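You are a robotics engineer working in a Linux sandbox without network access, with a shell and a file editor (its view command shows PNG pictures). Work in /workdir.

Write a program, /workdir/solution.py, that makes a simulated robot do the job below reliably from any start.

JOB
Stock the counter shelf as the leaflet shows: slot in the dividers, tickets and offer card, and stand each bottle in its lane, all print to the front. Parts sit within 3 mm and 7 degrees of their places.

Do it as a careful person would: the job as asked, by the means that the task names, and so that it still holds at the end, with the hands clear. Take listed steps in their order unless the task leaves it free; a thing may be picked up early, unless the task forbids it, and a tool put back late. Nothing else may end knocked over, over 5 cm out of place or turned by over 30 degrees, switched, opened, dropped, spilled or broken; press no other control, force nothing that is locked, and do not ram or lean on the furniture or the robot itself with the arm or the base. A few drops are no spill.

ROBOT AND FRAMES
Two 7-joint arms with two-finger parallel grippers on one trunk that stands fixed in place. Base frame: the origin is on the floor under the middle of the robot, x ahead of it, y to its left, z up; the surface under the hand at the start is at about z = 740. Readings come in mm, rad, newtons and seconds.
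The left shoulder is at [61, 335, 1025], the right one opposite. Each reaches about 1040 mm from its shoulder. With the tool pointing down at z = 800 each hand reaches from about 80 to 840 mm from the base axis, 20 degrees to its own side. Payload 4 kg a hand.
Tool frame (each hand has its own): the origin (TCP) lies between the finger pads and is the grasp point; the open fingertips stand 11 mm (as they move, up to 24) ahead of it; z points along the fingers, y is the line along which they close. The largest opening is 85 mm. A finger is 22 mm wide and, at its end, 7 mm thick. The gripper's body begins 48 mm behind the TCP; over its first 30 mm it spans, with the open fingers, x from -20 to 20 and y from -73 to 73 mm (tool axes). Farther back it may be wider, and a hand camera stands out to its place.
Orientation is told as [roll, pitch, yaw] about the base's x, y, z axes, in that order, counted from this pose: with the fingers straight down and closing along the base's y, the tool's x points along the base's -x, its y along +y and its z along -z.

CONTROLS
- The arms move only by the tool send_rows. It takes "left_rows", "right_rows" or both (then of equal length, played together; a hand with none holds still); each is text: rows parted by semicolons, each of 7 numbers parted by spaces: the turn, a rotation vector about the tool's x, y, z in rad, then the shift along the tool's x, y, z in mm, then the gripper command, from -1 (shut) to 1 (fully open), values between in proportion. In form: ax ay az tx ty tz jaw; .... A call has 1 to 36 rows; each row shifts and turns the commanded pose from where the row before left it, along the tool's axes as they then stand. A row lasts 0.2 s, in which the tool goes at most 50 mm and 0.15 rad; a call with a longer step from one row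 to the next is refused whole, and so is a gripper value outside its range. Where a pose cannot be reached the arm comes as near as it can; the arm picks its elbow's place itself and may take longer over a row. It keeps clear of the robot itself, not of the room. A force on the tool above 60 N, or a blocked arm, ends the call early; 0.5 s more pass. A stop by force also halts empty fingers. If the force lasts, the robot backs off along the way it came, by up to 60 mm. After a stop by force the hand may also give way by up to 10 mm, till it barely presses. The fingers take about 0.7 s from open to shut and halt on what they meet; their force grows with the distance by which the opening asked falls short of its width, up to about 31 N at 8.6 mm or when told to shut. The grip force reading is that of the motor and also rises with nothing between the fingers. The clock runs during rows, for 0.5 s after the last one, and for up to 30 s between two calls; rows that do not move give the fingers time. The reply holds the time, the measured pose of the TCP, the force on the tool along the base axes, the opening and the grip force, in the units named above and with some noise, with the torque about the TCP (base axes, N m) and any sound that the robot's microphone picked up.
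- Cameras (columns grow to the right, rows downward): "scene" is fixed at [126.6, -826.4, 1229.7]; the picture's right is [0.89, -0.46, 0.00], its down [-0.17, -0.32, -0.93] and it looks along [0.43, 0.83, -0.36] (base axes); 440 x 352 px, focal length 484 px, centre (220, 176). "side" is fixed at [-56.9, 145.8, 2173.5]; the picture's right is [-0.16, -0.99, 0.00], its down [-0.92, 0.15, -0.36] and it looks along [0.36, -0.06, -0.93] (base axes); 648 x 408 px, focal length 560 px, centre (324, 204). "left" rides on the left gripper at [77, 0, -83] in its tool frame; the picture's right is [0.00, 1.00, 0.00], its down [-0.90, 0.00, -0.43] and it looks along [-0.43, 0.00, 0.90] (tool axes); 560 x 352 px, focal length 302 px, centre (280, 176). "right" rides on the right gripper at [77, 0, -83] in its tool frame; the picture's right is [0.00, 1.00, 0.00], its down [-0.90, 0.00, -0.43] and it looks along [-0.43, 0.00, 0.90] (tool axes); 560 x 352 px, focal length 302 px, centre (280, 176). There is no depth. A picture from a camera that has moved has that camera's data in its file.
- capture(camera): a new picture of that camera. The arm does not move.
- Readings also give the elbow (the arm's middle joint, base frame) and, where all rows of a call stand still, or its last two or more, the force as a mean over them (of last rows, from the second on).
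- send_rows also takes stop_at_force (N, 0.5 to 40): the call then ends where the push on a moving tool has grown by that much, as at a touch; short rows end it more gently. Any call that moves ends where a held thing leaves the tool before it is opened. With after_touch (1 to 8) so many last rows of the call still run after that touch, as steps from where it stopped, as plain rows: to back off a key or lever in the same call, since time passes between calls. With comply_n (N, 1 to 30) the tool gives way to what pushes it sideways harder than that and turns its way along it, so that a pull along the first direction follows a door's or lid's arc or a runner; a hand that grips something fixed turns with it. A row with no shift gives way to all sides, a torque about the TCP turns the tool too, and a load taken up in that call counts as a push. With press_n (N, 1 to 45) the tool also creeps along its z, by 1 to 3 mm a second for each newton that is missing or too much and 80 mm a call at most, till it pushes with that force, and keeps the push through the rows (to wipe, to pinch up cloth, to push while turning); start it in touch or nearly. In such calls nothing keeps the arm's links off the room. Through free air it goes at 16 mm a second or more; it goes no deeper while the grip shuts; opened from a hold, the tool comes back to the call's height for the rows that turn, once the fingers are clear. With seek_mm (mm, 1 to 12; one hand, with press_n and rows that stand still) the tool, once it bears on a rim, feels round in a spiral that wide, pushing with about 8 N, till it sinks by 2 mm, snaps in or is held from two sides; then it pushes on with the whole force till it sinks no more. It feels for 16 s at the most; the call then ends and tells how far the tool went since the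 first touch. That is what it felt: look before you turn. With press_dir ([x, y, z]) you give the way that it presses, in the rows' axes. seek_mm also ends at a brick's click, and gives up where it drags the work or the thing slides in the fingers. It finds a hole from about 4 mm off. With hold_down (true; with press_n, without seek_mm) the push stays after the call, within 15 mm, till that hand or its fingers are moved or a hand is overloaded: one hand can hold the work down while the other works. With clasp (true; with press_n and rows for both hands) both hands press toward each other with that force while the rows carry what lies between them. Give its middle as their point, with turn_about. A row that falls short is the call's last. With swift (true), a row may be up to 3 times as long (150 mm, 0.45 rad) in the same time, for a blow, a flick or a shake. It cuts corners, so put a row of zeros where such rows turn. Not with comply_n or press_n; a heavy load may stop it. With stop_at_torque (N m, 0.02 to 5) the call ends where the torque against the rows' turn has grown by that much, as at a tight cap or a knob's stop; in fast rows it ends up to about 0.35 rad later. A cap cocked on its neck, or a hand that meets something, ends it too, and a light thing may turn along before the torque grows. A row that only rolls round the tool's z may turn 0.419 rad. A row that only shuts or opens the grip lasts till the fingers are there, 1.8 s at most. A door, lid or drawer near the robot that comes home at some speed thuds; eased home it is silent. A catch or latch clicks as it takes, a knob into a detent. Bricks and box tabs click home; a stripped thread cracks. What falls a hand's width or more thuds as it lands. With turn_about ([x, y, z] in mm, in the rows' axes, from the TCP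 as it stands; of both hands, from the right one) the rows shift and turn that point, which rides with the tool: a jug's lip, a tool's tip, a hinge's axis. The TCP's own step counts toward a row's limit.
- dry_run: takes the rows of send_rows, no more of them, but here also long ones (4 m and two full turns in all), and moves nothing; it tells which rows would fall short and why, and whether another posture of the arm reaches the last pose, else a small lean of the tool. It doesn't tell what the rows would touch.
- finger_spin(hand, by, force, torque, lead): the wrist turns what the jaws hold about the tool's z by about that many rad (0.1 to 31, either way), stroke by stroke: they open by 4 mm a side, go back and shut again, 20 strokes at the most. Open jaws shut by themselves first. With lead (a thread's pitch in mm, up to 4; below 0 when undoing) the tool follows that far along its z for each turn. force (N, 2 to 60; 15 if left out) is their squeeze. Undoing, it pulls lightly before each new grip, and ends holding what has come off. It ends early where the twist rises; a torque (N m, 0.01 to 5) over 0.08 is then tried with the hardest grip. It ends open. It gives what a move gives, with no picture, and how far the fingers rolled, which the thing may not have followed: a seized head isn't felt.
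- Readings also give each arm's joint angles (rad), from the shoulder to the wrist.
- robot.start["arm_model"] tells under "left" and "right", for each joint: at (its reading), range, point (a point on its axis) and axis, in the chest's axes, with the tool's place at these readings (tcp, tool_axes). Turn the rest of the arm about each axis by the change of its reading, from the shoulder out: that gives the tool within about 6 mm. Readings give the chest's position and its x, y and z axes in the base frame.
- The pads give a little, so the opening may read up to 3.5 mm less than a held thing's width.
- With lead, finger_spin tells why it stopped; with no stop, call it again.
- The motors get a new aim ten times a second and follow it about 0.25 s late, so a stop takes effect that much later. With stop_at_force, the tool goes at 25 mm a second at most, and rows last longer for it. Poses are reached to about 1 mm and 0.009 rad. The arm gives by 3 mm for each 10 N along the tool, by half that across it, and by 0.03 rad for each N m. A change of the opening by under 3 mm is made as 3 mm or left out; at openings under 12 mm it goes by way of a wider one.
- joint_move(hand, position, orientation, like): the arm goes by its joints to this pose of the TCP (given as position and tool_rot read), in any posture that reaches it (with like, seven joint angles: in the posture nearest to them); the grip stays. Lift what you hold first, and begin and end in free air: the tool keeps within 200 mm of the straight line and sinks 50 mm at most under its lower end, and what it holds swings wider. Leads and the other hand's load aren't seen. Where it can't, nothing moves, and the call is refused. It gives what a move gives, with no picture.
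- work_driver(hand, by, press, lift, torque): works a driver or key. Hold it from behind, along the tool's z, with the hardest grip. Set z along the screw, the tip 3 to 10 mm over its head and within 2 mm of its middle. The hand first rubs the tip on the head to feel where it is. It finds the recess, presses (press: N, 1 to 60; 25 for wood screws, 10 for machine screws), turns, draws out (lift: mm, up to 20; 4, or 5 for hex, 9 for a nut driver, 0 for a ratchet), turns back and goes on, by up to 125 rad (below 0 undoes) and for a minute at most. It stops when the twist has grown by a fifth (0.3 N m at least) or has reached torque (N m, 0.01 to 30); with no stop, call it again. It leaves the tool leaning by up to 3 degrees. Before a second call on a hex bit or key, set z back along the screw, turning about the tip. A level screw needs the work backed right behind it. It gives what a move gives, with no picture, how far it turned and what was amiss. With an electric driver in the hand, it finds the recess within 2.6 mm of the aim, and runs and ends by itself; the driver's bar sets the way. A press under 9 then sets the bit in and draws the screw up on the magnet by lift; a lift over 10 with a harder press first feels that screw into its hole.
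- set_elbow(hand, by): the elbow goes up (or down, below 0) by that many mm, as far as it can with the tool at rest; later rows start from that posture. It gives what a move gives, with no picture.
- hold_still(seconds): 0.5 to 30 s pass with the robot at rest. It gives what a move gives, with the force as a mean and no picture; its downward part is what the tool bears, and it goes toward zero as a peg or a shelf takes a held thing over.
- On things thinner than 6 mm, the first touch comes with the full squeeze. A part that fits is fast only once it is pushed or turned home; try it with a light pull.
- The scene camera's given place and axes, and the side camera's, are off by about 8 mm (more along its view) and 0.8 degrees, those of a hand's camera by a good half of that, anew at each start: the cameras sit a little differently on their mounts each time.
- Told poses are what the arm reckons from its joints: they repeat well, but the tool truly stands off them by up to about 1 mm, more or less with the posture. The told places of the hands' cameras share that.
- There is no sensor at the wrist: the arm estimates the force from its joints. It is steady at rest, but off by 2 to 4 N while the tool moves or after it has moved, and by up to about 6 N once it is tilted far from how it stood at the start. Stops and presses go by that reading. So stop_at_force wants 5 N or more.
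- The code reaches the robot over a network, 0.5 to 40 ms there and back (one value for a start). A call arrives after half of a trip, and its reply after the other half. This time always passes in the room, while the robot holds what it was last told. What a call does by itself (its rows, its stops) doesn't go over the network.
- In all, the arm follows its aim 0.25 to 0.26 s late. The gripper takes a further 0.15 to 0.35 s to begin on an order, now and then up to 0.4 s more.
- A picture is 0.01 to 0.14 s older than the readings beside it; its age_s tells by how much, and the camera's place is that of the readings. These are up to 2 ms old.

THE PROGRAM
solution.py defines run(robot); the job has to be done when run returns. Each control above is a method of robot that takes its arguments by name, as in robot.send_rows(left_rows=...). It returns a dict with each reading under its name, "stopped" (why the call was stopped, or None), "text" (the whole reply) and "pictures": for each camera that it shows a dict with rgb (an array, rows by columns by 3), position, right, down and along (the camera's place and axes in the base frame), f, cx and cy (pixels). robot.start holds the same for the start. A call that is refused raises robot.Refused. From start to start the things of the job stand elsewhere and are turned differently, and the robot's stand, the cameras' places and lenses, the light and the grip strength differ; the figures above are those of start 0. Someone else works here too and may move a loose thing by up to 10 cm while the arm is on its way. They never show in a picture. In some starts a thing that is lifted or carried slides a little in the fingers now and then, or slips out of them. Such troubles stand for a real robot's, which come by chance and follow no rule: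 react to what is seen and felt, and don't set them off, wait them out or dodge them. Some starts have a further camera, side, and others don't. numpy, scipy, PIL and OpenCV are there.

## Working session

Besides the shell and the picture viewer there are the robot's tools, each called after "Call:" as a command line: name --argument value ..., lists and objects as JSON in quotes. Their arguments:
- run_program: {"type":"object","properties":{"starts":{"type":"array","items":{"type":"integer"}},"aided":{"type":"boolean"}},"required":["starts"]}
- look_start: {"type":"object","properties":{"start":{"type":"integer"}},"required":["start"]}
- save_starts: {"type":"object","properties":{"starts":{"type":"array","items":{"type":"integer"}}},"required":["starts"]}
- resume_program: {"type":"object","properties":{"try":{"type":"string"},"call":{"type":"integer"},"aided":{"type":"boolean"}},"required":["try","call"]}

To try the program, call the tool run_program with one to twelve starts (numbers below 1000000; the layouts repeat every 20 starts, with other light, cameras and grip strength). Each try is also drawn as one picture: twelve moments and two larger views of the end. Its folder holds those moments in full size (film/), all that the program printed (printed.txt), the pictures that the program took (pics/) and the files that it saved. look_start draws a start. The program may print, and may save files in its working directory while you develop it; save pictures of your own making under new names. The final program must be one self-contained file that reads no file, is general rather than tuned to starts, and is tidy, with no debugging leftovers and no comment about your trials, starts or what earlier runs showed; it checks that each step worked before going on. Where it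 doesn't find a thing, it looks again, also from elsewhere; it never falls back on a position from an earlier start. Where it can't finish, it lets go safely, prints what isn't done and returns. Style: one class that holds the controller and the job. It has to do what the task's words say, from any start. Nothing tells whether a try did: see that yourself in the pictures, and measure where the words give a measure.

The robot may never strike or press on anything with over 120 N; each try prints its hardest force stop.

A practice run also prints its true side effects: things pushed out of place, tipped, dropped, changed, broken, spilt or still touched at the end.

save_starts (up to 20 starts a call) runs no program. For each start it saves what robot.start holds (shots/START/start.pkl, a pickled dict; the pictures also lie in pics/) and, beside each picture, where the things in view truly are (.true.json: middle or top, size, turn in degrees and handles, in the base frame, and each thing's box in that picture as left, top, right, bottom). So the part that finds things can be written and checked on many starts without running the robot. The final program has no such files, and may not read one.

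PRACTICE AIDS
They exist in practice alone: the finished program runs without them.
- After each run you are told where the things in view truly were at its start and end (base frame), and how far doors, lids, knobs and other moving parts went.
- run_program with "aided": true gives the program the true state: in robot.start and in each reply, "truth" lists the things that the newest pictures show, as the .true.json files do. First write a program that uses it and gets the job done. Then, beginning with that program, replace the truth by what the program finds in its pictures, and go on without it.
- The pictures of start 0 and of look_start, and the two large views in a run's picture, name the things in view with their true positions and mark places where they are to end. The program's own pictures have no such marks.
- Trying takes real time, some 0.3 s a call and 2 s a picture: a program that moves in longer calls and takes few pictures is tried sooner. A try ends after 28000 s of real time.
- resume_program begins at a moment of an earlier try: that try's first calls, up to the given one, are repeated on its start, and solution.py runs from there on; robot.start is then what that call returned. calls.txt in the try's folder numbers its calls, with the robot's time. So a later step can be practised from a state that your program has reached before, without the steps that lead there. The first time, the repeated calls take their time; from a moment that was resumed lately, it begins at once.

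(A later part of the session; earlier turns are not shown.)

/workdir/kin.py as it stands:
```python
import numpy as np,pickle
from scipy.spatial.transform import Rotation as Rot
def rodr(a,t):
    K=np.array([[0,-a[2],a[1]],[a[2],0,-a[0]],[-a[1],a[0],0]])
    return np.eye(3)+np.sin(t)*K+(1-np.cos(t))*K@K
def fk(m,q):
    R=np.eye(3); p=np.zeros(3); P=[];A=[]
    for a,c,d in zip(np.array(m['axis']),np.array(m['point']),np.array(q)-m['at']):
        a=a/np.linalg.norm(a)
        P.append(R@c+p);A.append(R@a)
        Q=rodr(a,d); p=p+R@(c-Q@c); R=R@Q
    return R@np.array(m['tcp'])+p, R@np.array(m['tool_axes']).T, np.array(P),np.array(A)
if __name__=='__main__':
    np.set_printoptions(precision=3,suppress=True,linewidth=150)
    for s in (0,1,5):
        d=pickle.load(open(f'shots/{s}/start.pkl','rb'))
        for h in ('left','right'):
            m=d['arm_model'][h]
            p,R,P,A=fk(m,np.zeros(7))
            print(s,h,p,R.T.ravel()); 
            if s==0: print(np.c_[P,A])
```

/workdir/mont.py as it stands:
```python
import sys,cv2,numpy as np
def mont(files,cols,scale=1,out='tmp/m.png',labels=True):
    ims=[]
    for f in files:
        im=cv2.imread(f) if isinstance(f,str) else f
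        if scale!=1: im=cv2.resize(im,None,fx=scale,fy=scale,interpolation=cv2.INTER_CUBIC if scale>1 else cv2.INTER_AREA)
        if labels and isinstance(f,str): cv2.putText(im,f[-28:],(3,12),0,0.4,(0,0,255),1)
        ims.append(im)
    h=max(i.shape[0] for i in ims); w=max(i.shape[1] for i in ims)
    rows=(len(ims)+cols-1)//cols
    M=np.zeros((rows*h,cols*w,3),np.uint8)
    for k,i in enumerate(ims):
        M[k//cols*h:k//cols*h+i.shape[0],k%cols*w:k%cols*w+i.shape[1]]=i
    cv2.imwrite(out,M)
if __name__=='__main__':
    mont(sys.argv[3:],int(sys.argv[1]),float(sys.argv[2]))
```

```bash
cd /workdir; cut -c1-150 runs/004_start11/printed.txt | head -28; python3 -c "
import cv2,pickle
from mont import mont
S=pickle.load(open('runs/004_start11/shots.pkl','rb'))
ims=[]
for i,s in enumerate(S[:20]):
    im=cv2.rotate(s['rgb'][:,:,::-1],cv2.ROTATE_180).copy(); cv2.putText(im,str(i),(3,20),0,0.7,(0,0,255),2); ims.append(im)
mont(ims[2:20],3,1,'tmp/m1.png')
"
```

```text
right t 2.5 p [ 400.5 -449.4 1080.2] err [0.5 0.6 0.2] [ 0.   -0.06  0.  ] F [0.2, -2.9, 0.5] w 85.2 [-1.328, 0.578, -1.637, 1.593, 0.576, 1.585, 2.83
left t 3.8 p [500.2  19.2 979.5] err [ 0.2 -0.8 -0.5] [ 0.11  0.11 -0.  ] F [-1.8, -0.4, -0.5] w 85.2 [0.353, 0.649, -0.492, 1.23, 0.298, 1.333, 2.313
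left t 4.9 p [449.9  20.6 900.2] err [-0.1  0.6  0.2] [ 0.   -0.11  0.  ] F [-1.5, 0.2, 2.0] w 85.2 [0.372, 0.639, -0.487, 1.536, 0.33, 1.049, 2.199]
{'name': 'counter shelf', 'centre': [503.0, 23.0, 827.0], 'size': [346.0, 148.0, 174.0], 'yaw': -87.0, 'tilt': 0, 'foot_top_z': [740.0, 914.0]}
left t 6.0 p [ 443.    20.4 1001.1] err [-0.1  0.5  1.1] [-0.11 -0.11 -0.  ] F [-1.1, -0.3, 0.3] w 85.2 [0.354, 0.529, -0.538, 1.375, 0.271, 1.309, 2.
left t 7.1 p [ 425.9   19.1 1001.2] err [ 0.2  0.2 -1. ] [-0.11 -0.01 -0.08] F [0.0, 0.8, 1.2] w 85.2 [0.37, 0.499, -0.534, 1.419, 0.257, 1.292, 2.171
left t 9.4 p [ 451.4  -34.8 1001.9] err [ 0.2 -0.3 -0.3] [0.11 0.29 0.19] F [0.7, 0.6, 0.8] w 85.2 [0.585, 0.599, -0.304, 1.197, 0.169, 1.374, 1.429]
left t 11.8 p [ 507.1  -54.4 1002.3] err [ 0.  -0.1  0.1] [ 0.01 -0.11 -0.24] F [-0.6, -2.6, 2.1] w 85.2 [0.658, 0.723, -0.117, 0.946, 0.079, 1.477, 0
left t 14.1 p [ 560.7  -28.7 1002.4] err [0.2 0.1 0.2] [-0.13  0.2  -0.09] F [0.8, 1.4, 2.6] w 85.2 [0.635, 0.801, 0.045, 0.787, -0.035, 1.557, 0.131]
left t 16.4 p [ 579.5   26.9 1002.7] err [-0.8 -0.2  0.5] [-0.09 -0.52  0.3 ] F [-1.5, -0.5, 1.2] w 85.2 [0.611, 0.745, 0.202, 0.899, -0.134, 1.499, -
left t 19.5 p [ 443.3   20.1 1001.1] err [0.2 0.2 1.1] [ 0.4   0.11 -0.22] F [-0.2, 0.8, 0.4] w 85.2 [0.572, 0.485, -0.173, 1.374, 0.087, 1.295, 0.826
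left t 22.6 p [413.   18.3 999.3] err [-0.1  0.  -0.7] [-0.17 -0.12  0.4 ] F [-0.8, 1.2, 2.3] w 85.2 [0.36, 0.483, -0.564, 1.461, 0.262, 1.271, 2.185]
left t 24.2 p [390.   20.  919.3] err [-0.2 -0.3  0.3] [ 0.16  0.16 -0.33] F [0.4, 0.4, 1.6] w 85.2 [0.761, 0.374, -0.236, 1.929, 0.572, 0.73, 1.714]
left t 25.9 p [452.  120.7 829.4] err [-0.8  0.2 -0.6] [-0.3   0.27 -0.02] F [-1.6, -1.0, 1.0] w 85.2 [0.223, 0.635, -0.386, 1.808, 0.319, 0.761, 2.31
left t 27.2 p [508.2 123.8 830. ] err [0.4 0.4 0. ] [ 0.01 -0.17 -0.02] F [-2.7, 0.2, 2.1] w 85.2 [0.188, 0.714, -0.386, 1.637, 0.333, 0.853, 2.379]
left t 28.5 p [456.   50.3 829.6] err [-0.5 -0.3 -0.4] [ 0.01 -0.17 -0.02] F [-1.5, -1.1, 3.0] w 85.2 [0.386, 0.696, -0.36, 1.669, 0.312, 0.831, 2.211
left t 29.8 p [511.8  54.1 830.4] err [0.4 0.6 0.4] [0.29 0.02 0.5 ] F [1.1, 0.6, 3.2] w 85.2 [0.339, 0.778, -0.361, 1.491, 0.318, 0.934, 2.285]
left t 31.7 p [492.5  22.2 859.9] err [-0.5 -0.3 -0.1] [-0.25  0.15  0.01] F [-2.2, 0.8, 2.3] w 85.2 [0.504, 0.712, -0.187, 1.466, 0.14, 0.976, 1.581]
left t 34.0 p [435.5 120.2 816.4] err [2.6 0.7 1.4] [-0.11 -0.18  0.22] F [0.5, -2.1, 2.2] w 85.2 [0.532, 0.593, 0.035, 1.885, -0.03, 0.66, 1.037]
left t 35.5 p [437.5  19.6 813.3] err [-0.6  0.  -1.7] [ 0.39  0.13 -0.3 ] F [0.6, 1.0, 1.6] w 85.2 [0.723, 0.696, 0.054, 1.67, -0.044, 0.782, 0.874]
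left t 36.9 p [488.8  85.9 830.2] err [-0.9 -0.5  0.2] [-0.23  0.1  -0.18] F [-0.7, -1.6, 1.1] w 85.2 [0.536, 0.674, 0.035, 1.644, -0.035, 0.824, 1.03
left t 37.9 p [486.9 122.3 859.6] err [-0.9 -0.  -0.4] [-0.23  0.1  -0.18] F [-0.3, 2.1, 2.4] w 85.2 [0.466, 0.593, 0.03, 1.684, -0.026, 0.864, 1.098]
left t 41.4 p [468.2 121.6 829.9] err [ 0.4  0.3 -0.1] [ 0.3  -0.27  0.19] F [-1.0, -0.3, 1.2] w 85.2 [0.785, 0.644, 0.468, 1.787, -0.377, 0.798, -0.1
left t 42.7 p [422.5 119.2 830.4] err [-0.4  0.3  0.4] [-0.01  0.11  0.19] F [-1.3, 3.0, 2.2] w 85.2 [0.846, 0.579, 0.463, 1.915, -0.374, 0.733, -0.22
left t 43.8 p [423.  118.7 959.9] err [ 0.1 -0.2 -0.1] [-0.11 -0.12 -0.27] F [-1.8, -0.1, 2.1] w 85.2 [0.937, 0.375, 0.567, 1.738, -0.223, 1.091, -0.3
left t 47.4 p [563.3  26.4 954.1] err [ 0.4  0.3 -0.9] [ 0.11  0.01 -0.01] F [-1.4, -0.4, 1.8] w 85.2 [0.614, 0.735, 0.154, 1.075, -0.105, 1.34, 1.044
left t 50.9 p [572.5  26.5 955.2] err [-0.4 -0.2  0.2] [-0.17 -0.01  0.09] F [-1.0, 1.4, 1.7] w 85.2 [0.438, 0.766, -0.208, 1.026, 0.143, 1.36, 2.468]
left t 52.8 p [553.3  25.5 960.2] err [ 0.4 -0.1  0.2] [0.3  0.06 0.09] F [0.6, 2.0, 0.6] w 85.2 [0.74, 0.475, 0.012, 1.667, 0.559, 0.677, 1.976]
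```

View /workdir/tmp/m1.png

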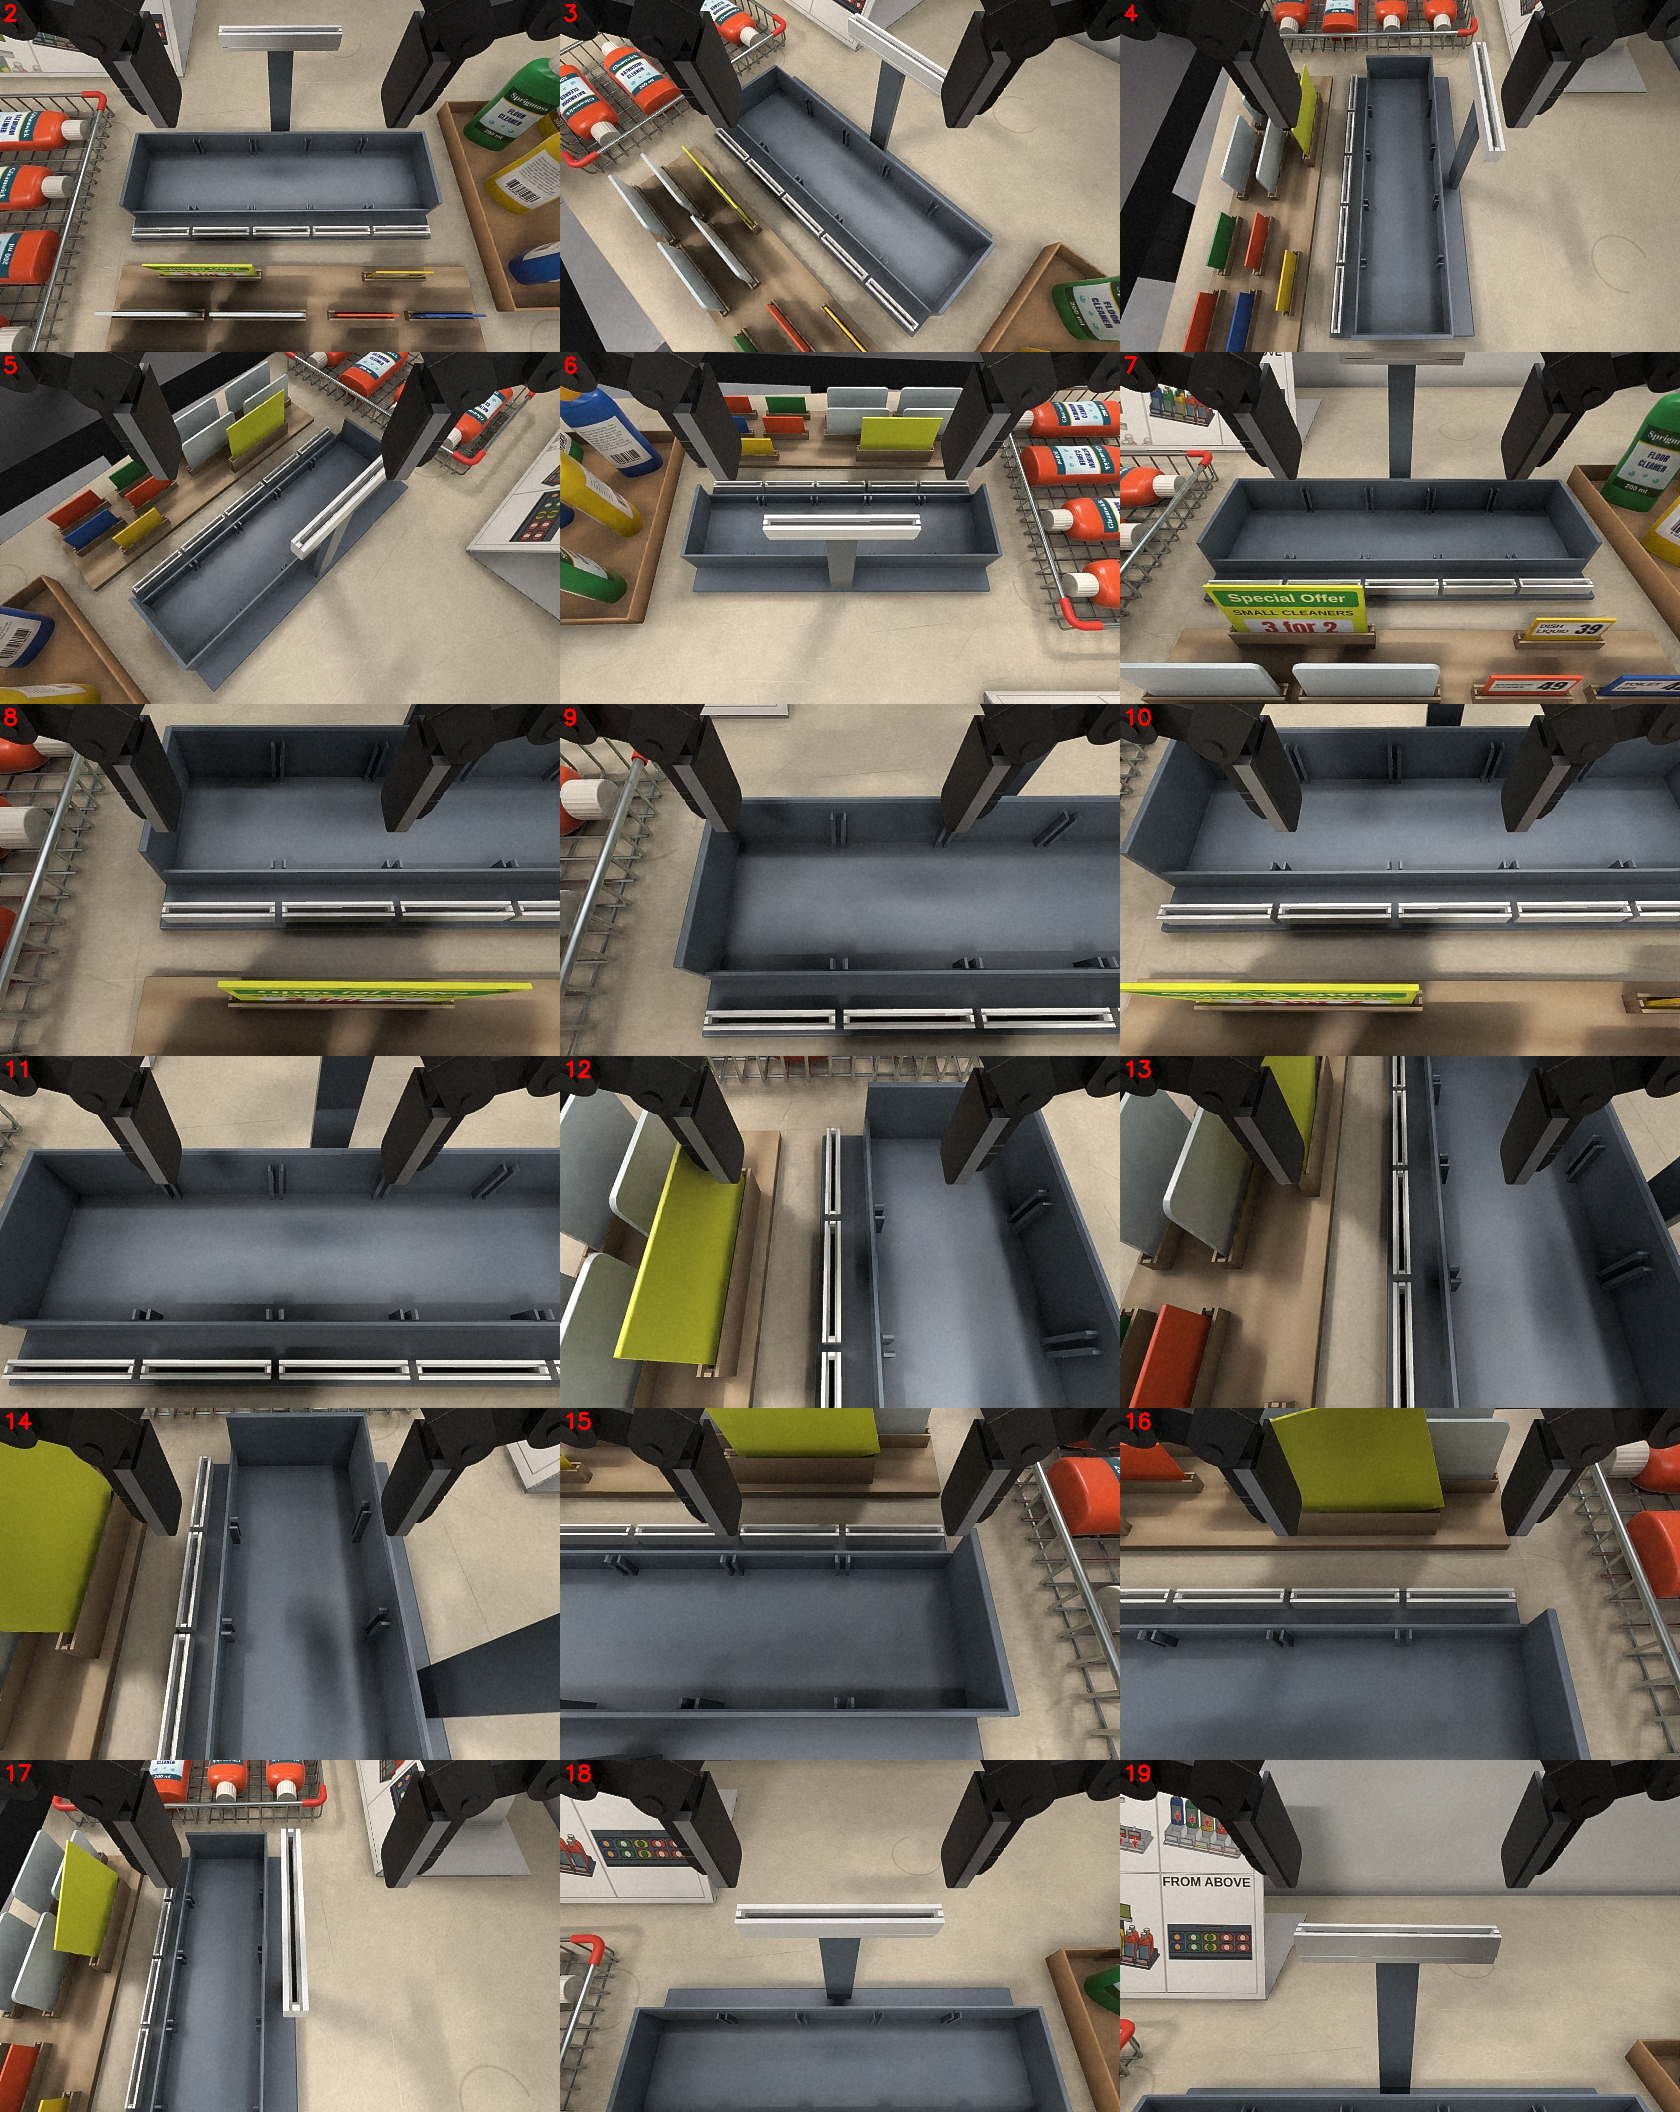

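```bash
cd /workdir; python3 -c "
import cv2,pickle,numpy as np
from mont import mont
S=pickle.load(open('runs/004_start11/shots.pkl','rb'))
def crop(i,x,y,w=100,h=70,g=1.0):
    im=cv2.rotate(S[i]['rgb'][:,:,::-1],cv2.ROTATE_180)[y:y+h,x:x+w]
    im=(255*(im/255.)**g).astype(np.uint8)
    return cv2.resize(im,None,fx=6,fy=6,interpolation=cv2.INTER_CUBIC)
mont([crop(12,240,255,g=.7),crop(12,450,245,g=.6),crop(11,230,245,g=.6),crop(11,230,90,g=.6),crop(17,240,200),crop(18,165,130),crop(15,230,110,g=.6),crop(12,115,270,g=.6),crop(14,200,60,g=.6)],3,1,'tmp/m1.png')
"
```

```text
(no output)
```

View /workdir/tmp/m1.png

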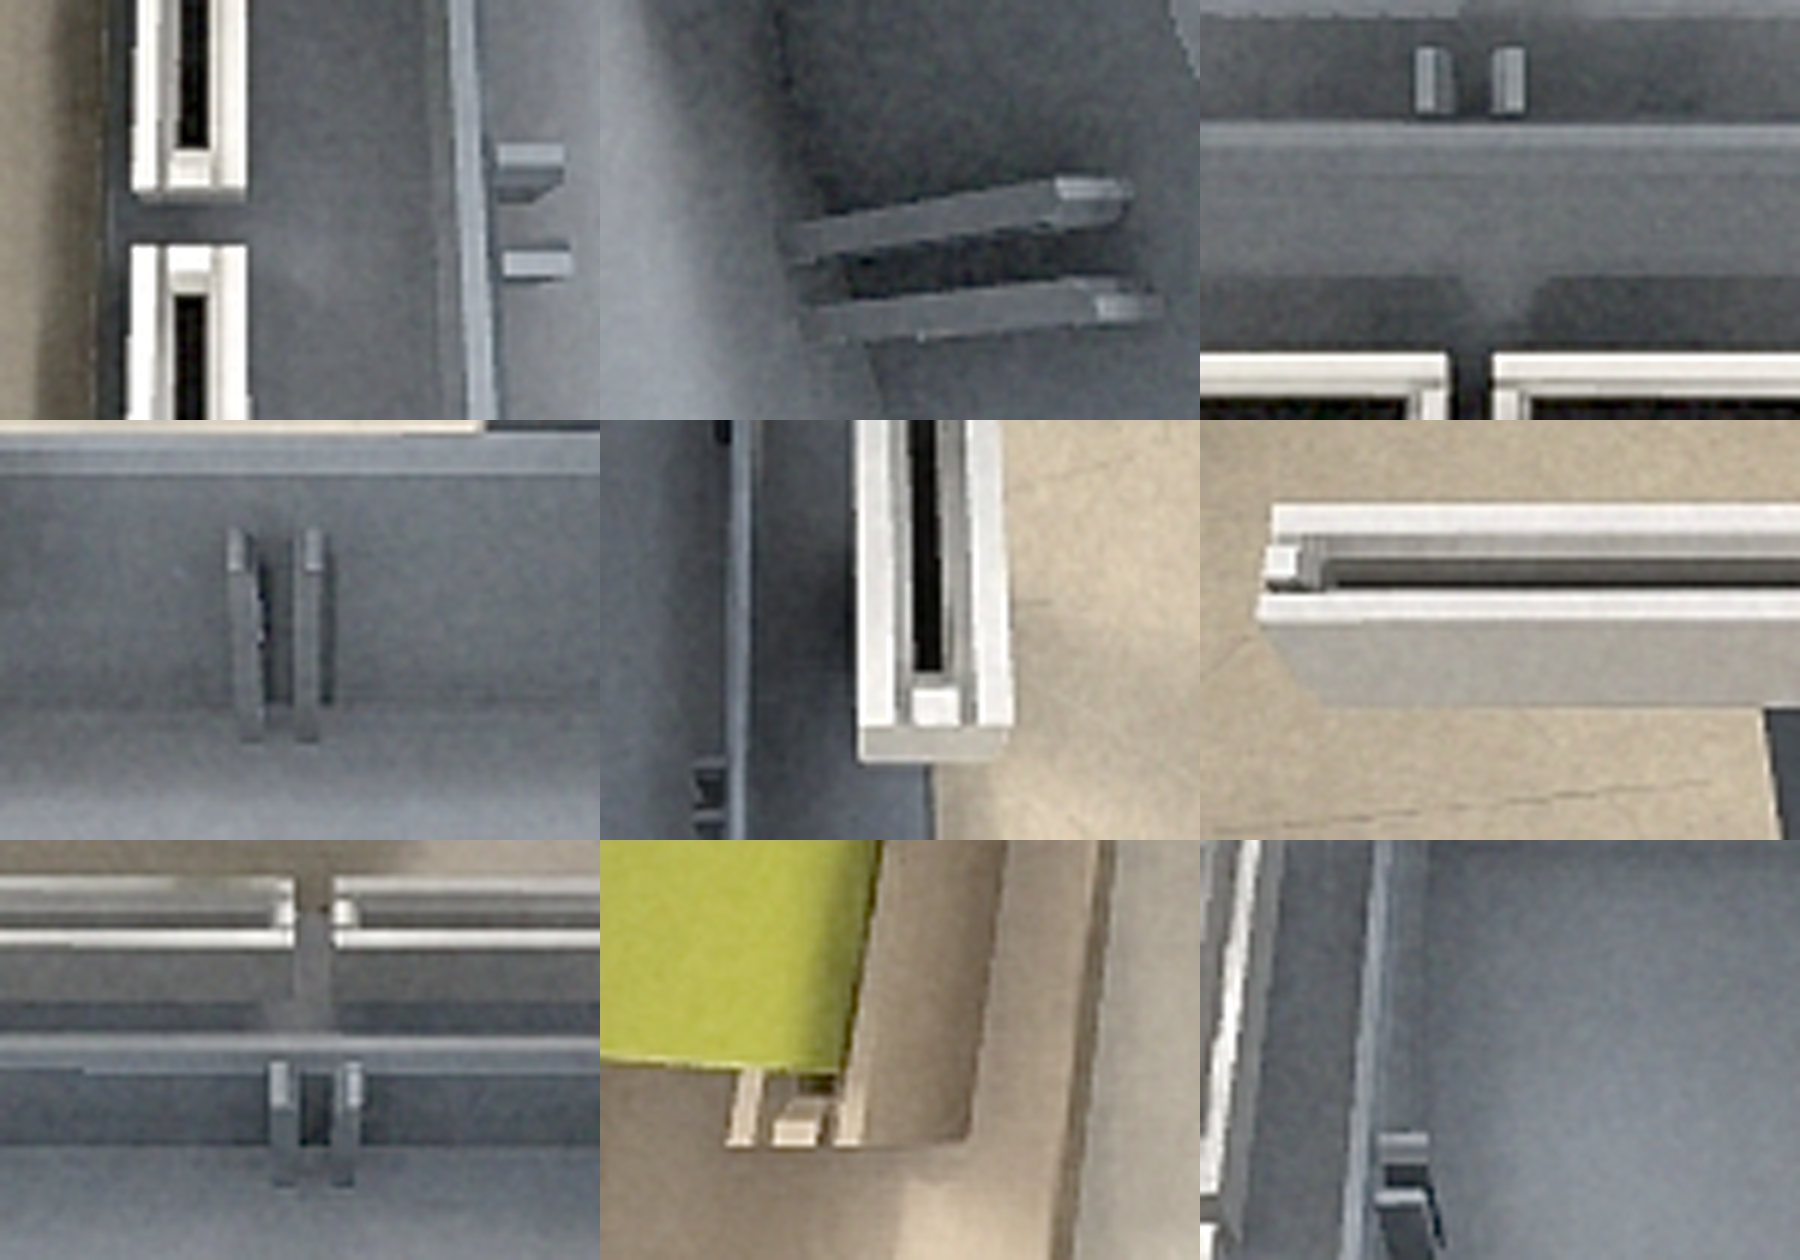

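```bash
cd /workdir; cat > sfm.py <<'E'
import numpy as np,cv2,pickle,sys
from scipy.spatial.transform import Rotation as Rot
from scipy.optimize import least_squares
from scipy.sparse import lil_matrix
np.set_printoptions(precision=2,suppress=True,linewidth=160)
def cam(s,he=np.zeros(6),d=np.zeros(6)):
    R=np.array([s['right'],s['down'],s['along']]); u,_,v=np.linalg.svd(R); R=u@v
    p=s['position']+R.T@he[:3]+d[:3]
    R=Rot.from_rotvec(-he[3:]*1e-3).as_matrix()@R@Rot.from_rotvec(-d[3:]*1e-3).as_matrix()
    return p,R,s['f'],np.array([s['cx']-.5,s['cy']-.5])
def proj(c,P):
    X=(P-c[0])@c[1].T
    return X[...,:2]/X[...,2:]*c[2]+c[3]
def ray(c,uv):
    uv=np.asarray(uv,float); d=np.concatenate([(uv-c[3])/c[2],np.ones(uv.shape[:-1]+(1,))],-1)@c[1]
    return d/np.linalg.norm(d,axis=-1,keepdims=True)
def tri(p1,d1,p2,d2):
    b=p2-p1; c=(d1*d2).sum(-1); e=(d1*b).sum(-1); f=(d2*b).sum(-1)
    t=(e-c*f)/(1-c*c+1e-9); u=(c*e-f)/(1-c*c+1e-9)
    A=p1+d1*t[...,None]; B=p2+d2*u[...,None]
    return (A+B)/2,np.linalg.norm(A-B,axis=-1),t,u,c
def calibrate(S,keep=lambda X:np.ones(len(X),bool),verbose=True):
    sift=cv2.SIFT_create(contrastThreshold=0.02,enable_precise_upscale=True); F=[]
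    for s in S:
        m=np.full((352,560),255,np.uint8); m[222:,:190]=0; m[222:,370:]=0
        k,d=sift.detectAndCompute(cv2.cvtColor(s['rgb'],cv2.COLOR_RGB2GRAY),m)
        F.append((np.array([x.pt for x in k]),d))
    C=[cam(s) for s in S]; M=[]; bf=cv2.BFMatcher()
    for i in range(len(S)):
        for j in range(i):
            m=[a for a,b in bf.knnMatch(F[i][1],F[j][1],k=2) if a.distance<.7*b.distance]
            if len(m)<5: continue
            a=F[i][0][[x.queryIdx for x in m]]; b=F[j][0][[x.trainIdx for x in m]]
            X,g,t,u,c=tri(C[i][0],ray(C[i],a),C[j][0],ray(C[j],b))
            ok=(g<14)&(t>60)&(u>60)&(t<700)&(X[:,2]>720)&(c<.995)&keep(X)
            if ok.sum()>=5: M.append((i,j,a[ok][:60],b[ok][:60]))
    H=np.array([s['hand']=='right' for s in S]).astype(int)
    def cams(x): return [cam(s,x[6*H[i]:6*H[i]+6],x[12+6*i:18+6*i]) for i,s in enumerate(S)]
    def res(x):
        C=cams(x); r=[]
        for i,j,a,b in M:
            d1=ray(C[i],a); d2=ray(C[j],b); n=np.cross(d1,d2); n/=np.linalg.norm(n,axis=1)[:,None]
            X,g,t,u,c=tri(C[i][0],d1,C[j][0],d2)
            e=(n@(C[j][0]-C[i][0]))/np.hypot(t,u)*301/.3
            r.append(np.sign(e)*np.sqrt(np.log1p(e*e)*2))
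        r.append(x[:12]/np.tile([4,4,4,8,8,8],2)); r.append(x[12:]/np.tile([.4,.4,.4,1,1,1],len(S)))
        return np.concatenate(r)
    n=12+6*len(S); N=sum(len(m[2]) for m in M); sp=lil_matrix((N+n,n)); k=0
    for i,j,a,b in M:
        sp[k:k+len(a),:12]=1; sp[k:k+len(a),12+6*i:18+6*i]=1; sp[k:k+len(a),12+6*j:18+6*j]=1; k+=len(a)
    for i in range(n): sp[N+i,i]=1
    x=np.zeros(n)
    x[:12]=least_squares(lambda y:res(np.r_[y,x[12:]]),x[:12],max_nfev=30).x
    o=least_squares(res,x,jac_sparsity=sp,max_nfev=30); x=o.x
    if verbose: print(N,len(M),'he',x[:12].reshape(2,6),'dev rms',x[12:].reshape(-1,6).std(0),'med',np.median(abs(o.fun[:N])))
    return x,cams(x)
if __name__=='__main__':
    S=pickle.load(open(sys.argv[1]+'/shots.pkl','rb'))
    x,C=calibrate(S); pickle.dump((x,C),open(sys.argv[1]+'/cams.pkl','wb'))
E
time python3 sfm.py runs/004_start11; time python3 sfm.py runs/003_start1
```

```text
1341 153 he [[-0.2   0.36 -8.89 -0.25  2.38  2.37]
 [-1.6  -3.97  9.18  8.48  7.23  8.42]] dev rms [0.22 0.28 0.3  0.46 0.54 0.66] med 1.8473626515967958
2149 87 he [[-2.74 -1.32 -0.95 -2.89  8.06 -2.33]
 [ 0.    0.    0.    0.    0.    0.  ]] dev rms [0.54 0.27 0.27 0.74 1.6  0.65] med 0.631628160172798
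real	0m22.992s
user	0m27.050s
sys	0m0.330s

real	0m17.194s
user	0m19.805s
sys	0m0.128s
```

```bash
cd /workdir; cat > t1.py <<'E'
from sfm import *
S=pickle.load(open('runs/004_start11/shots.pkl','rb'))
x,C=pickle.load(open('runs/004_start11/cams.pkl','rb'))
Rs=Rot.from_euler('z',3,degrees=True).as_matrix(); c=np.array([503,23,740.])
def T(name,*obs):
    A=np.zeros((3,3));b=np.zeros(3);L=[]
    for i,u,v in obs:
        u-=((i-2)%3)*560; v-=((i-2)//3)*352
        d=ray(C[i],[559-u,351-v]); P=np.eye(3)-np.outer(d,d); A+=P; b+=P@C[i][0]; L.append((P,C[i][0]))
    X=np.linalg.solve(A,b); print(name,Rs.T@(X-c),[round(float(np.linalg.norm(P@(X-p))),1) for P,p in L])
T('back top left',(2,137,132),(4,1433,57),(6,1002,556),(14,309,1415))
T('back top right',(2,422,132),(3,996,244),(6,680,558),(5,186,671))
T('side front top left',(2,121,205),(4,1366,57),(9,674,966),(15,974,1529),(14,227,1415))
T('side front top right',(2,442,203),(3,937,314),(5,129,600))
T('post holder back left',(2,219,27),(18,737,1905),(17,301,1829),(6,921,530))
T('post holder front right',(2,342,34),(18,944,1924),(17,283,2010),(6,764,515))
T('base back left',(4,1448,77),(6,989,590),(14,387,1463))
T('base back right',(4,1473,337),(6,693,591),(5,214,691))
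T('holder0 front left',(9,704,1028),(12,824,1129),(8,163,916),(14,199,1458))
T('holder0 back left',(9,706,1011),(12,840,1129),(8,164,904),(14,211,1458))
T('holder0 back right',(9,834,1011),(12,841,1214),(8,275,903))
T('holder1 back left',(9,844,1010),(12,841,1222),(8,283,903))
T('rib0 back top',(9,839,813),(8,279,742),(12,1045,1197),(14,367,1507))
T('rib0 front top',(9,839,963),(8,279,865),(12,880,1212),(14,235,1523),(15,843,1559))
T('rib1 front top',(11,275,1315),(12,888,1344),(14,228,1624),(15,729,1559))
T('rib1 back top',(11,277,1167),(12,1095,1341),(14,385,1615))
T('front wall top left',(9,711,973),(8,162,872),(12,866,1125),(15,955,1552))
T('floor back left',(9,740,848),(8,188,778),(14,302,1466))
T('post bottom',(4,1453,188),(5,320,577))
E
python3 t1.py
```

```text
back top left [ 35.85 171.24  47.84] [8.9, 11.9, 8.8, 27.8]
back top right [  47.36 -172.76   45.75] [1.6, 0.5, 1.4, 0.1]
side front top left [-46.1  171.56  47.17] [0.5, 1.3, 1.0, 0.6, 0.4]
side front top right [ -45.55 -171.99   47.44] [0.8, 2.0, 1.3]
post holder back left [ 71.79  52.82 171.8 ] [0.3, 0.7, 0.9, 0.4]
post holder front right [ 60.78 -52.4  172.68] [0.3, 0.8, 0.6, 0.1]
base back left [ 72.72 170.11   7.7 ] [1.3, 0.7, 0.9]
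base back right [  73.5  -173.14    4.14] [0.9, 0.3, 1.0]
holder0 front left [-71.65 166.28  17.91] [1.5, 1.6, 0.6, 0.9]
holder0 back left [-63.02 167.87  15.96] [0.4, 0.5, 0.2, 0.8]
holder0 back right [-62.55 103.82  16.4 ] [0.4, 0.5, 0.5]
holder1 back left [-62.31  98.99  15.8 ] [0.1, 0.3, 0.3]
rib0 back top [ 39.93 100.99  39.9 ] [1.2, 0.5, 0.7, 1.2]
rib0 front top [-41.   101.44  23.48] [0.4, 0.7, 0.2, 0.5, 0.7]
rib1 front top [-41.02  33.65  23.96] [0.8, 0.1, 0.9, 0.1]
rib1 back top [38.92 33.02 40.54] [0.4, 0.4, 0.1]
front wall top left [-45.95 168.14  22.39] [1.7, 1.2, 1.7, 2.2]
floor back left [ 11.45 153.35  34.35] [8.7, 5.2, 12.8]
post bottom [69.65 -2.77 -9.63] [0.3, 0.3]
```

```bash
cd /workdir
cat > vis.py <<'E'
import numpy as np,cv2
from scipy.spatial.transform import Rotation as Rot
from scipy.ndimage import gaussian_filter1d
from sfm import cam,proj,ray
def rz(a): return Rot.from_euler('z',a,degrees=True).as_matrix()
EDGES=[(a,a|k) for a in range(8) for k in (1,2,4) if not a&k]
BITS=np.array([[a&1,a>>1&1,a>>2&1] for a in range(8)])
def corners(B): return np.where(BITS[None]==1,B[:,None,1::2],B[:,None,0::2])
def cast(o,D,B):
    "nearest box hit: t,index,axis"
    inv=(1/np.where(abs(D)<1e-9,1e-9,D)).astype(np.float32).T
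    T=np.full(len(D),1e9,np.float32); I=np.full(len(D),-1); A=np.zeros(len(D),int)
    for k,b in enumerate(B):
        t0=np.float32(b[0::2]-o)[:,None]*inv; t1=np.float32(b[1::2]-o)[:,None]*inv
        lo=np.minimum(t0,t1); n=lo.max(0); hit=np.flatnonzero((n<np.maximum(t0,t1).min(0))&(n>0)&(n<T))
        T[hit]=n[hit]; I[hit]=k; A[hit]=lo[:,hit].argmax(0)
    return T,I,A
S=np.arange(-4,4.01,.25)
def match(img,c,R,t,B,col,bg,rng,mask=None,spacing=6,use=None):
    "returns box idx, edge corner pair, fraction, measured uv, normal, weight"
    o=R.T@(c[0]-t); K=corners(B); out=[]
    for k in (range(len(B)) if use is None else use):
        W=K[k]@R.T+t
        if ((W-c[0])@c[1][2]).min()<20: continue
        U=proj(c,W)
        for a,b in EDGES:
            L=np.linalg.norm(U[b]-U[a]); n=int(min(L/spacing+.4,120))
            if n:
                f=(np.arange(n)+.5)/n; d=(U[b]-U[a])/L
                out.append(np.c_[np.tile([k,a,b,-d[1],d[0]],(n,1)),f])
    out=np.concatenate(out); k,a,b=out[:,:3].astype(int).T; N=out[:,3:5]; f=out[:,5:]
    P=K[k,a]*(1-f)+K[k,b]*f; U=proj(c,P@R.T+t); m=4+rng
    ok=(U[:,0]>m)&(U[:,0]<559-m)&(U[:,1]>m)&(U[:,1]<351-m)
    if mask is not None: ok[ok]=~mask[U[ok,1].astype(int),U[ok,0].astype(int)]
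    ok[ok]=cast(o,P[ok]-o,B)[0]>.997
    k,a,b,N,f,U=k[ok],a[ok],b[ok],N[ok],f[ok],U[ok]
    T,I,A=cast(o,ray(c,U[:,None]+N[:,None]*(S+.125)[:,None]).reshape(-1,3)@R,B)
    syn=np.where((I>=0)[:,None],col[I,A],bg).reshape(len(U),len(S),3)
    ok=(abs(syn[:,15]-syn[:,16]).max(1)>18)&~np.isnan(syn).any((1,2))
    k,a,b,N,f,U,syn=k[ok],a[ok],b[ok],N[ok],f[ok],U[ok],syn[ok]
    w=np.exp(-.5*(S[:-1]+.125)**2/2.2**2)[:,None]
    g=gaussian_filter1d(np.diff(syn,axis=1),3.2,axis=1)  # at S[:-1]+.25
    s=np.arange(-4-rng,4+rng+.01,.25)+.125
    Tn=N[:,::-1]*[1,-1]
    obs=0
    for j in (-2,-1,0,1,2):
        Q=(U[:,None]+N[:,None]*s[:,None]+Tn[:,None]*j*.8).astype(np.float32)
        obs=obs+cv2.remap(img,Q[...,0],Q[...,1],cv2.INTER_CUBIC,borderMode=cv2.BORDER_REPLICATE)/5
    h=gaussian_filter1d(np.diff(obs,axis=1),1.5,axis=1)
    Wd=np.lib.stride_tricks.sliding_window_view(h,g.shape[1],axis=1)
    num=np.einsum('nsck,nkc->ns',Wd,g*w); gg=(g*g*w).sum((1,2))[:,None]
    hh=np.einsum('nsck,k->ns',Wd**2,w[:,0])
    ncc=num/np.sqrt(gg*(hh+.05*gg+3))
    j=ncc.argmax(1); jj=np.clip(j,1,ncc.shape[1]-2); r=np.arange(len(j))
    y0,y1,y2=ncc[r,jj-1],ncc[r,jj],ncc[r,jj+1]
    sh=(jj+.5*(y0-y2)/np.minimum(y0-2*y1+y2,-1e-6))*.25-rng
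    ok=(j==jj)&(y1>.6)
    wt=np.clip((y1-.5)/.4,0,1)*np.clip(np.sqrt(hh[r,jj])/15,0,1)
    return k[ok],a[ok],b[ok],f[ok],(U+N*sh[:,None])[ok],N[ok],wt[ok],len(ok)
def fmask():
    m=np.zeros((352,560),np.uint8)
    P=np.array([[0,335],[60,318],[105,268],[138,226],[170,224],[182,265],[178,290],[150,352],[0,352]])
    cv2.fillPoly(m,[P,P*[-1,1]+[559,0]],1)
    return cv2.dilate(m,np.ones((25,25),np.uint8))>0
def draw(img,c,R,t,B,z=3,colr=(0,0,255)):
    im=cv2.resize(img[:,:,::-1],None,fx=z,fy=z,interpolation=cv2.INTER_CUBIC)
    o=R.T@(c[0]-t); K=corners(B); P=[]
    for k in K:
        for a,b in EDGES:
            f=np.linspace(0,1,int(np.linalg.norm(k[a]-k[b]))+2)[:,None]; P.append(k[a]*(1-f)+k[b]*f)
    P=np.concatenate(P); P=P[cast(o,P-o,B)[0]>.997]
    for u in (proj(c,P@R.T+t)+.5)*z-.5:
        if 0<=u[0]<560*z-1 and 0<=u[1]<352*z-1: im[int(u[1]+.5),int(u[0]+.5)]=colr
    return im
E
cat > fitshelf.py <<'E'
from vis import *
import pickle,sys
from scipy.optimize import least_squares
from mont import mont
np.set_printoptions(precision=2,suppress=True,linewidth=160)
D0=dict(base=4,wall=3,xf=-46,xb=47,hw=48,hf=24,pitch=67.6,hx=-67,hl=32,hwid=4.3,ht=16,slot=1.4,sl=28.6,ch=2.4,
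  ribo=4,ribi=2.4,ribd=5,ribb=40,ribf=24,px=66.5,pw=5.5,pl=52.5,pz=154,pslot=1.4,pch=2.6,psl=48.3,postw=12,postf=62,postb=70,Y=173,Xf=-74,Xb=74,top=174)
DARK=np.array([[62,70,82],[62,70,82],[98,108,124]]); WHITE=np.array([[160,158,152],[160,158,152],[235,232,226]]); BLACK=np.full((3,3),30); GREY=np.array([[90,88,86],[90,88,86],[185,182,178]])
def shelf(d):
    g=type('d',(),d); B=[]
    add=lambda c,*b:B.append((b,c))
    add(DARK,g.Xf,g.Xb,-g.Y,g.Y,0,g.base)
    add(DARK,g.xf,g.xf+g.wall,-g.Y+g.wall,g.Y-g.wall,g.base,g.hf); add(DARK,g.xb-g.wall,g.xb,-g.Y+g.wall,g.Y-g.wall,g.base,g.hw)
    add(DARK,g.xf,g.xb,-g.Y,-g.Y+g.wall,g.base,g.hw); add(DARK,g.xf,g.xb,g.Y-g.wall,g.Y,g.base,g.hw)
    add(DARK,g.postf,g.postb,-g.postw,g.postw,g.base,g.pz)
    def holder(x,y,w,l,z0,z1,s,ch,sl):
        add(WHITE,x-w,x-ch,y-l,y+l,z0,z1); add(WHITE,x+ch,x+w,y-l,y+l,z0,z1)
        add(GREY,x-ch,x-s,y-l,y+l,z0,z1-1.2); add(GREY,x+s,x+ch,y-l,y+l,z0,z1-1.2)
        add(WHITE,x-s,x+s,y-l,y-sl-.6,z0,z1); add(WHITE,x-s,x+s,y+sl+.6,y+l,z0,z1)
        add(BLACK,x-s,x+s,y-sl-.6,y+sl+.6,z0+.1,z0+2)
    for i in range(5): holder(g.hx,(2-i)*g.pitch,g.hwid,g.hl,g.base,g.ht,g.slot,g.ch,g.sl)
    holder(g.px,0,g.pw,g.pl,g.pz,g.top,g.pslot,g.pch,g.psl)
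    for i in range(4):
        y=(1.5-i)*g.pitch
        for a,b in ((y-g.ribo,y-g.ribi),(y+g.ribi,y+g.ribo)):
            add(DARK,g.xf+g.wall,g.xf+g.wall+g.ribd,a,b,g.base,g.ribf); add(DARK,g.xb-g.wall-g.ribd,g.xb-g.wall,a,b,g.base,g.ribb)
    return np.array([b for b,c in B],float),np.array([c for b,c in B],float)
BG=np.array([190,180,160.])
def gn(res,x,it=3,eps=1e-3):
    for _ in range(it):
        r=res(x); J=np.array([(res(x+eps*e)-r)/eps for e in np.eye(len(x))]).T
        x=x-np.linalg.solve(J.T@J,J.T@r)
    return x
if __name__=='__main__':
    SH=pickle.load(open('runs/004_start11/shots.pkl','rb')); x0,_=pickle.load(open('runs/004_start11/cams.pkl','rb'))
    n=len(SH); H=[int(s['hand']=='right') for s in SH]; keys=list(D0); d0=np.array([D0[k] for k in keys],float)
    x=np.r_[x0[:12],np.zeros(6*n),503,23,740,3,d0]; xp=x.copy(); xp[:12]=0
    sig=np.r_[np.tile([5,5,5,8,8,8],2),np.tile([.4,.4,.4,.7,.7,.7],n),2,2,.3,1,np.full(len(d0),1.5)]
    for k in ('Y','Xf','Xb','top'): sig[16+6*n+keys.index(k)]=.15
    FM=fmask()
    def unpack(x):
        C=[cam(s,x[6*H[i]:6*H[i]+6],x[12+6*i:18+6*i]) for i,s in enumerate(SH)]; p=x[12+6*n:16+6*n]
        return C,rz(p[3]),p[:3],shelf(dict(zip(keys,x[16+6*n:])))
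    for rng in (5,4,3,2,1.5,1.5):
        C,R,t,(B,col)=unpack(x)
        M=[match(s['rgb'].astype(np.float32),C[i],R,t,B,col,BG,rng,FM) for i,s in enumerate(SH)]
        def raw(x):
            C,R,t,(B,col)=unpack(x); K=corners(B)
            return np.concatenate([((proj(C[i],(K[k,a]*(1-f)+K[k,b]*f)@R.T+t)-U)*N).sum(1) for i,(k,a,b,f,U,N,w,_) in enumerate(M)])
        w0=np.concatenate([m[6] for m in M])
        r=raw(x); J=np.array([(raw(x+1e-3*e)-r)/1e-3 for e in np.eye(len(x))]).T; dx=np.zeros(len(x))
        for it in range(8):
            w=w0/(1+((r+J@dx)/(rng*.3))**2)/1.5**2
            dx=np.linalg.solve(J.T@(J*w[:,None])+np.diag(1/sig**2),-J.T@(w*r)-(x-xp)/sig**2)
        x=x+dx; print(rng,len(r),sum(m[7] for m in M),np.median(abs(r+J@dx)),x[:12],x[12+6*n:16+6*n],x[12:12+6*n].reshape(-1,6).std(0))
    D={k:round(float(v),2) for k,v in zip(keys,x[16+6*n:])}; print(D)
    C,R,t,(B,col)=unpack(x); pickle.dump((C,R,t,D,x),open('runs/004_start11/fit.pkl','wb'))
    print(x[12:12+6*n].reshape(-1,6))
    mont([draw(SH[i]['rgb'],C[i],R,t,B) for i in (11,4)],1,1,'tmp/m1.png')
E
time python3 fitshelf.py
```

```text
5 31229 35332 0.27709399078763375 [-0.06  1.24 -9.46  3.42  1.26 -0.48 -1.6  -4.21  9.    7.92  7.12  6.94] [503.13  22.87 740.22   3.38] [0.23 0.16 0.39 0.19 0.29 0.27]
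4 31630 35631 0.2080062093107372 [-0.01  1.31 -9.61  3.43  1.01 -0.72 -1.59 -4.21  8.95  7.69  6.98  6.79] [503.04  22.87 740.16   3.4 ] [0.22 0.18 0.33 0.2  0.3  0.23]
3 31017 35638 0.18158225627843994 [ 0.01  1.36 -9.57  3.46  0.96 -0.68 -1.56 -4.1   8.95  8.05  6.76  6.8 ] [503.    22.86 740.11   3.39] [0.21 0.21 0.2  0.21 0.28 0.21]
2 30369 35715 0.16021823541672192 [-0.05  1.36 -9.51  3.45  1.22 -0.6  -1.55 -4.03  9.    8.36  6.67  6.76] [502.98  22.84 740.03   3.4 ] [0.2  0.21 0.17 0.17 0.23 0.19]
1.5 29815 35735 0.15111559696868593 [-0.08  1.36 -9.45  3.39  1.36 -0.59 -1.52 -4.01  9.04  8.36  6.53  6.68] [502.96  22.84 739.97   3.4 ] [0.19 0.19 0.17 0.15 0.21 0.17]
1.5 29718 35607 0.15018926869589727 [-0.08  1.37 -9.43  3.39  1.34 -0.66 -1.52 -4.01  9.09  8.29  6.56  6.62] [502.95  22.84 739.98   3.4 ] [0.18 0.17 0.17 0.14 0.2  0.16]
{'base': 7.5, 'wall': 3.65, 'xf': -46.1, 'xb': 46.43, 'hw': 49.12, 'hf': 25.2, 'pitch': 68.18, 'hx': -66.07, 'hl': 32.01, 'hwid': 4.46, 'ht': 18.22, 'slot': 1.28, 'sl': 29.51, 'ch': 2.53, 'ribo': 4.51, 'ribi': 2.93, 'ribd': 4.46, 'ribb': 39.35, 'ribf': 25.39, 'px': 66.26, 'pw': 5.59, 'pl': 52.39, 'pz': 156.33, 'pslot': 1.27, 'pch': 2.91, 'psl': 48.04, 'postw': 11.81, 'postf': 62.76, 'postb': 69.75, 'Y': 172.81, 'Xf': -73.82, 'Xb': 73.81, 'top': 173.66}
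[[-0.04  0.03  0.3  -0.01  0.17  0.03]
 [ 0.    0.1   0.27  0.16 -0.06 -0.21]
 [-0.11 -0.05  0.28  0.07  0.01 -0.34]
 [ 0.19  0.06  0.18  0.1  -0.19  0.1 ]
 [ 0.14  0.04  0.12  0.15  0.01 -0.06]
 [-0.12  0.04  0.03  0.12 -0.12  0.06]
 [-0.04  0.05  0.16  0.05 -0.34 -0.01]
 [-0.18 -0.01  0.09 -0.11 -0.04  0.08]
 [-0.28  0.37 -0.27  0.2   0.28  0.09]
 [-0.11  0.2  -0.24  0.11  0.06 -0.12]
 [-0.42  0.03 -0.15  0.1   0.26 -0.08]
 [-0.05  0.11 -0.24  0.08  0.01 -0.32]
 [-0.07  0.24 -0.11  0.16  0.11 -0.03]
 [-0.04 -0.01 -0.27 -0.04  0.05  0.17]
 [ 0.21  0.15  0.02  0.07 -0.08  0.32]
 [-0.02  0.12  0.01  0.19  0.08  0.13]
 [-0.19  0.3  -0.09  0.26  0.06  0.15]
 [ 0.04  0.09  0.1   0.18  0.07 -0.08]
 [-0.03 -0.14  0.05 -0.13  0.16 -0.02]
 [ 0.21  0.15 -0.15  0.03 -0.28  0.15]
 [ 0.05  0.    0.29  0.01 -0.19  0.13]
 [ 0.14 -0.1   0.4  -0.23 -0.23 -0.01]
 [ 0.4  -0.1   0.03 -0.18 -0.27  0.46]
 [ 0.06  0.02 -0.04 -0.02 -0.44 -0.16]
 [ 0.09 -0.01  0.02  0.01 -0.77 -0.04]
 [-0.38 -0.11  0.17 -0.21  0.02  0.17]
 [-0.08 -0.28 -0.2  -0.14  0.12 -0.18]
 [-0.01 -0.2  -0.15 -0.05 -0.04 -0.06]
 [ 0.02 -0.2  -0.07 -0.26  0.02 -0.08]
 [ 0.04  0.1  -0.19  0.04 -0.19 -0.09]
 [-0.19 -0.29 -0.   -0.13  0.02 -0.18]
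 [-0.29  0.25 -0.23  0.11  0.13  0.07]
 [ 0.21  0.11  0.08 -0.03 -0.08 -0.17]
 [ 0.22 -0.38 -0.08 -0.26 -0.12 -0.01]
 [-0.06 -0.32 -0.04 -0.21 -0.04 -0.03]
 [ 0.13  0.03 -0.02 -0.06  0.15  0.3 ]
 [ 0.21 -0.2   0.12 -0.15  0.04 -0.09]
 [ 0.31 -0.16 -0.12  0.   -0.33 -0.14]]
real	1m3.695s
user	1m5.717s
sys	0m0.900s
```

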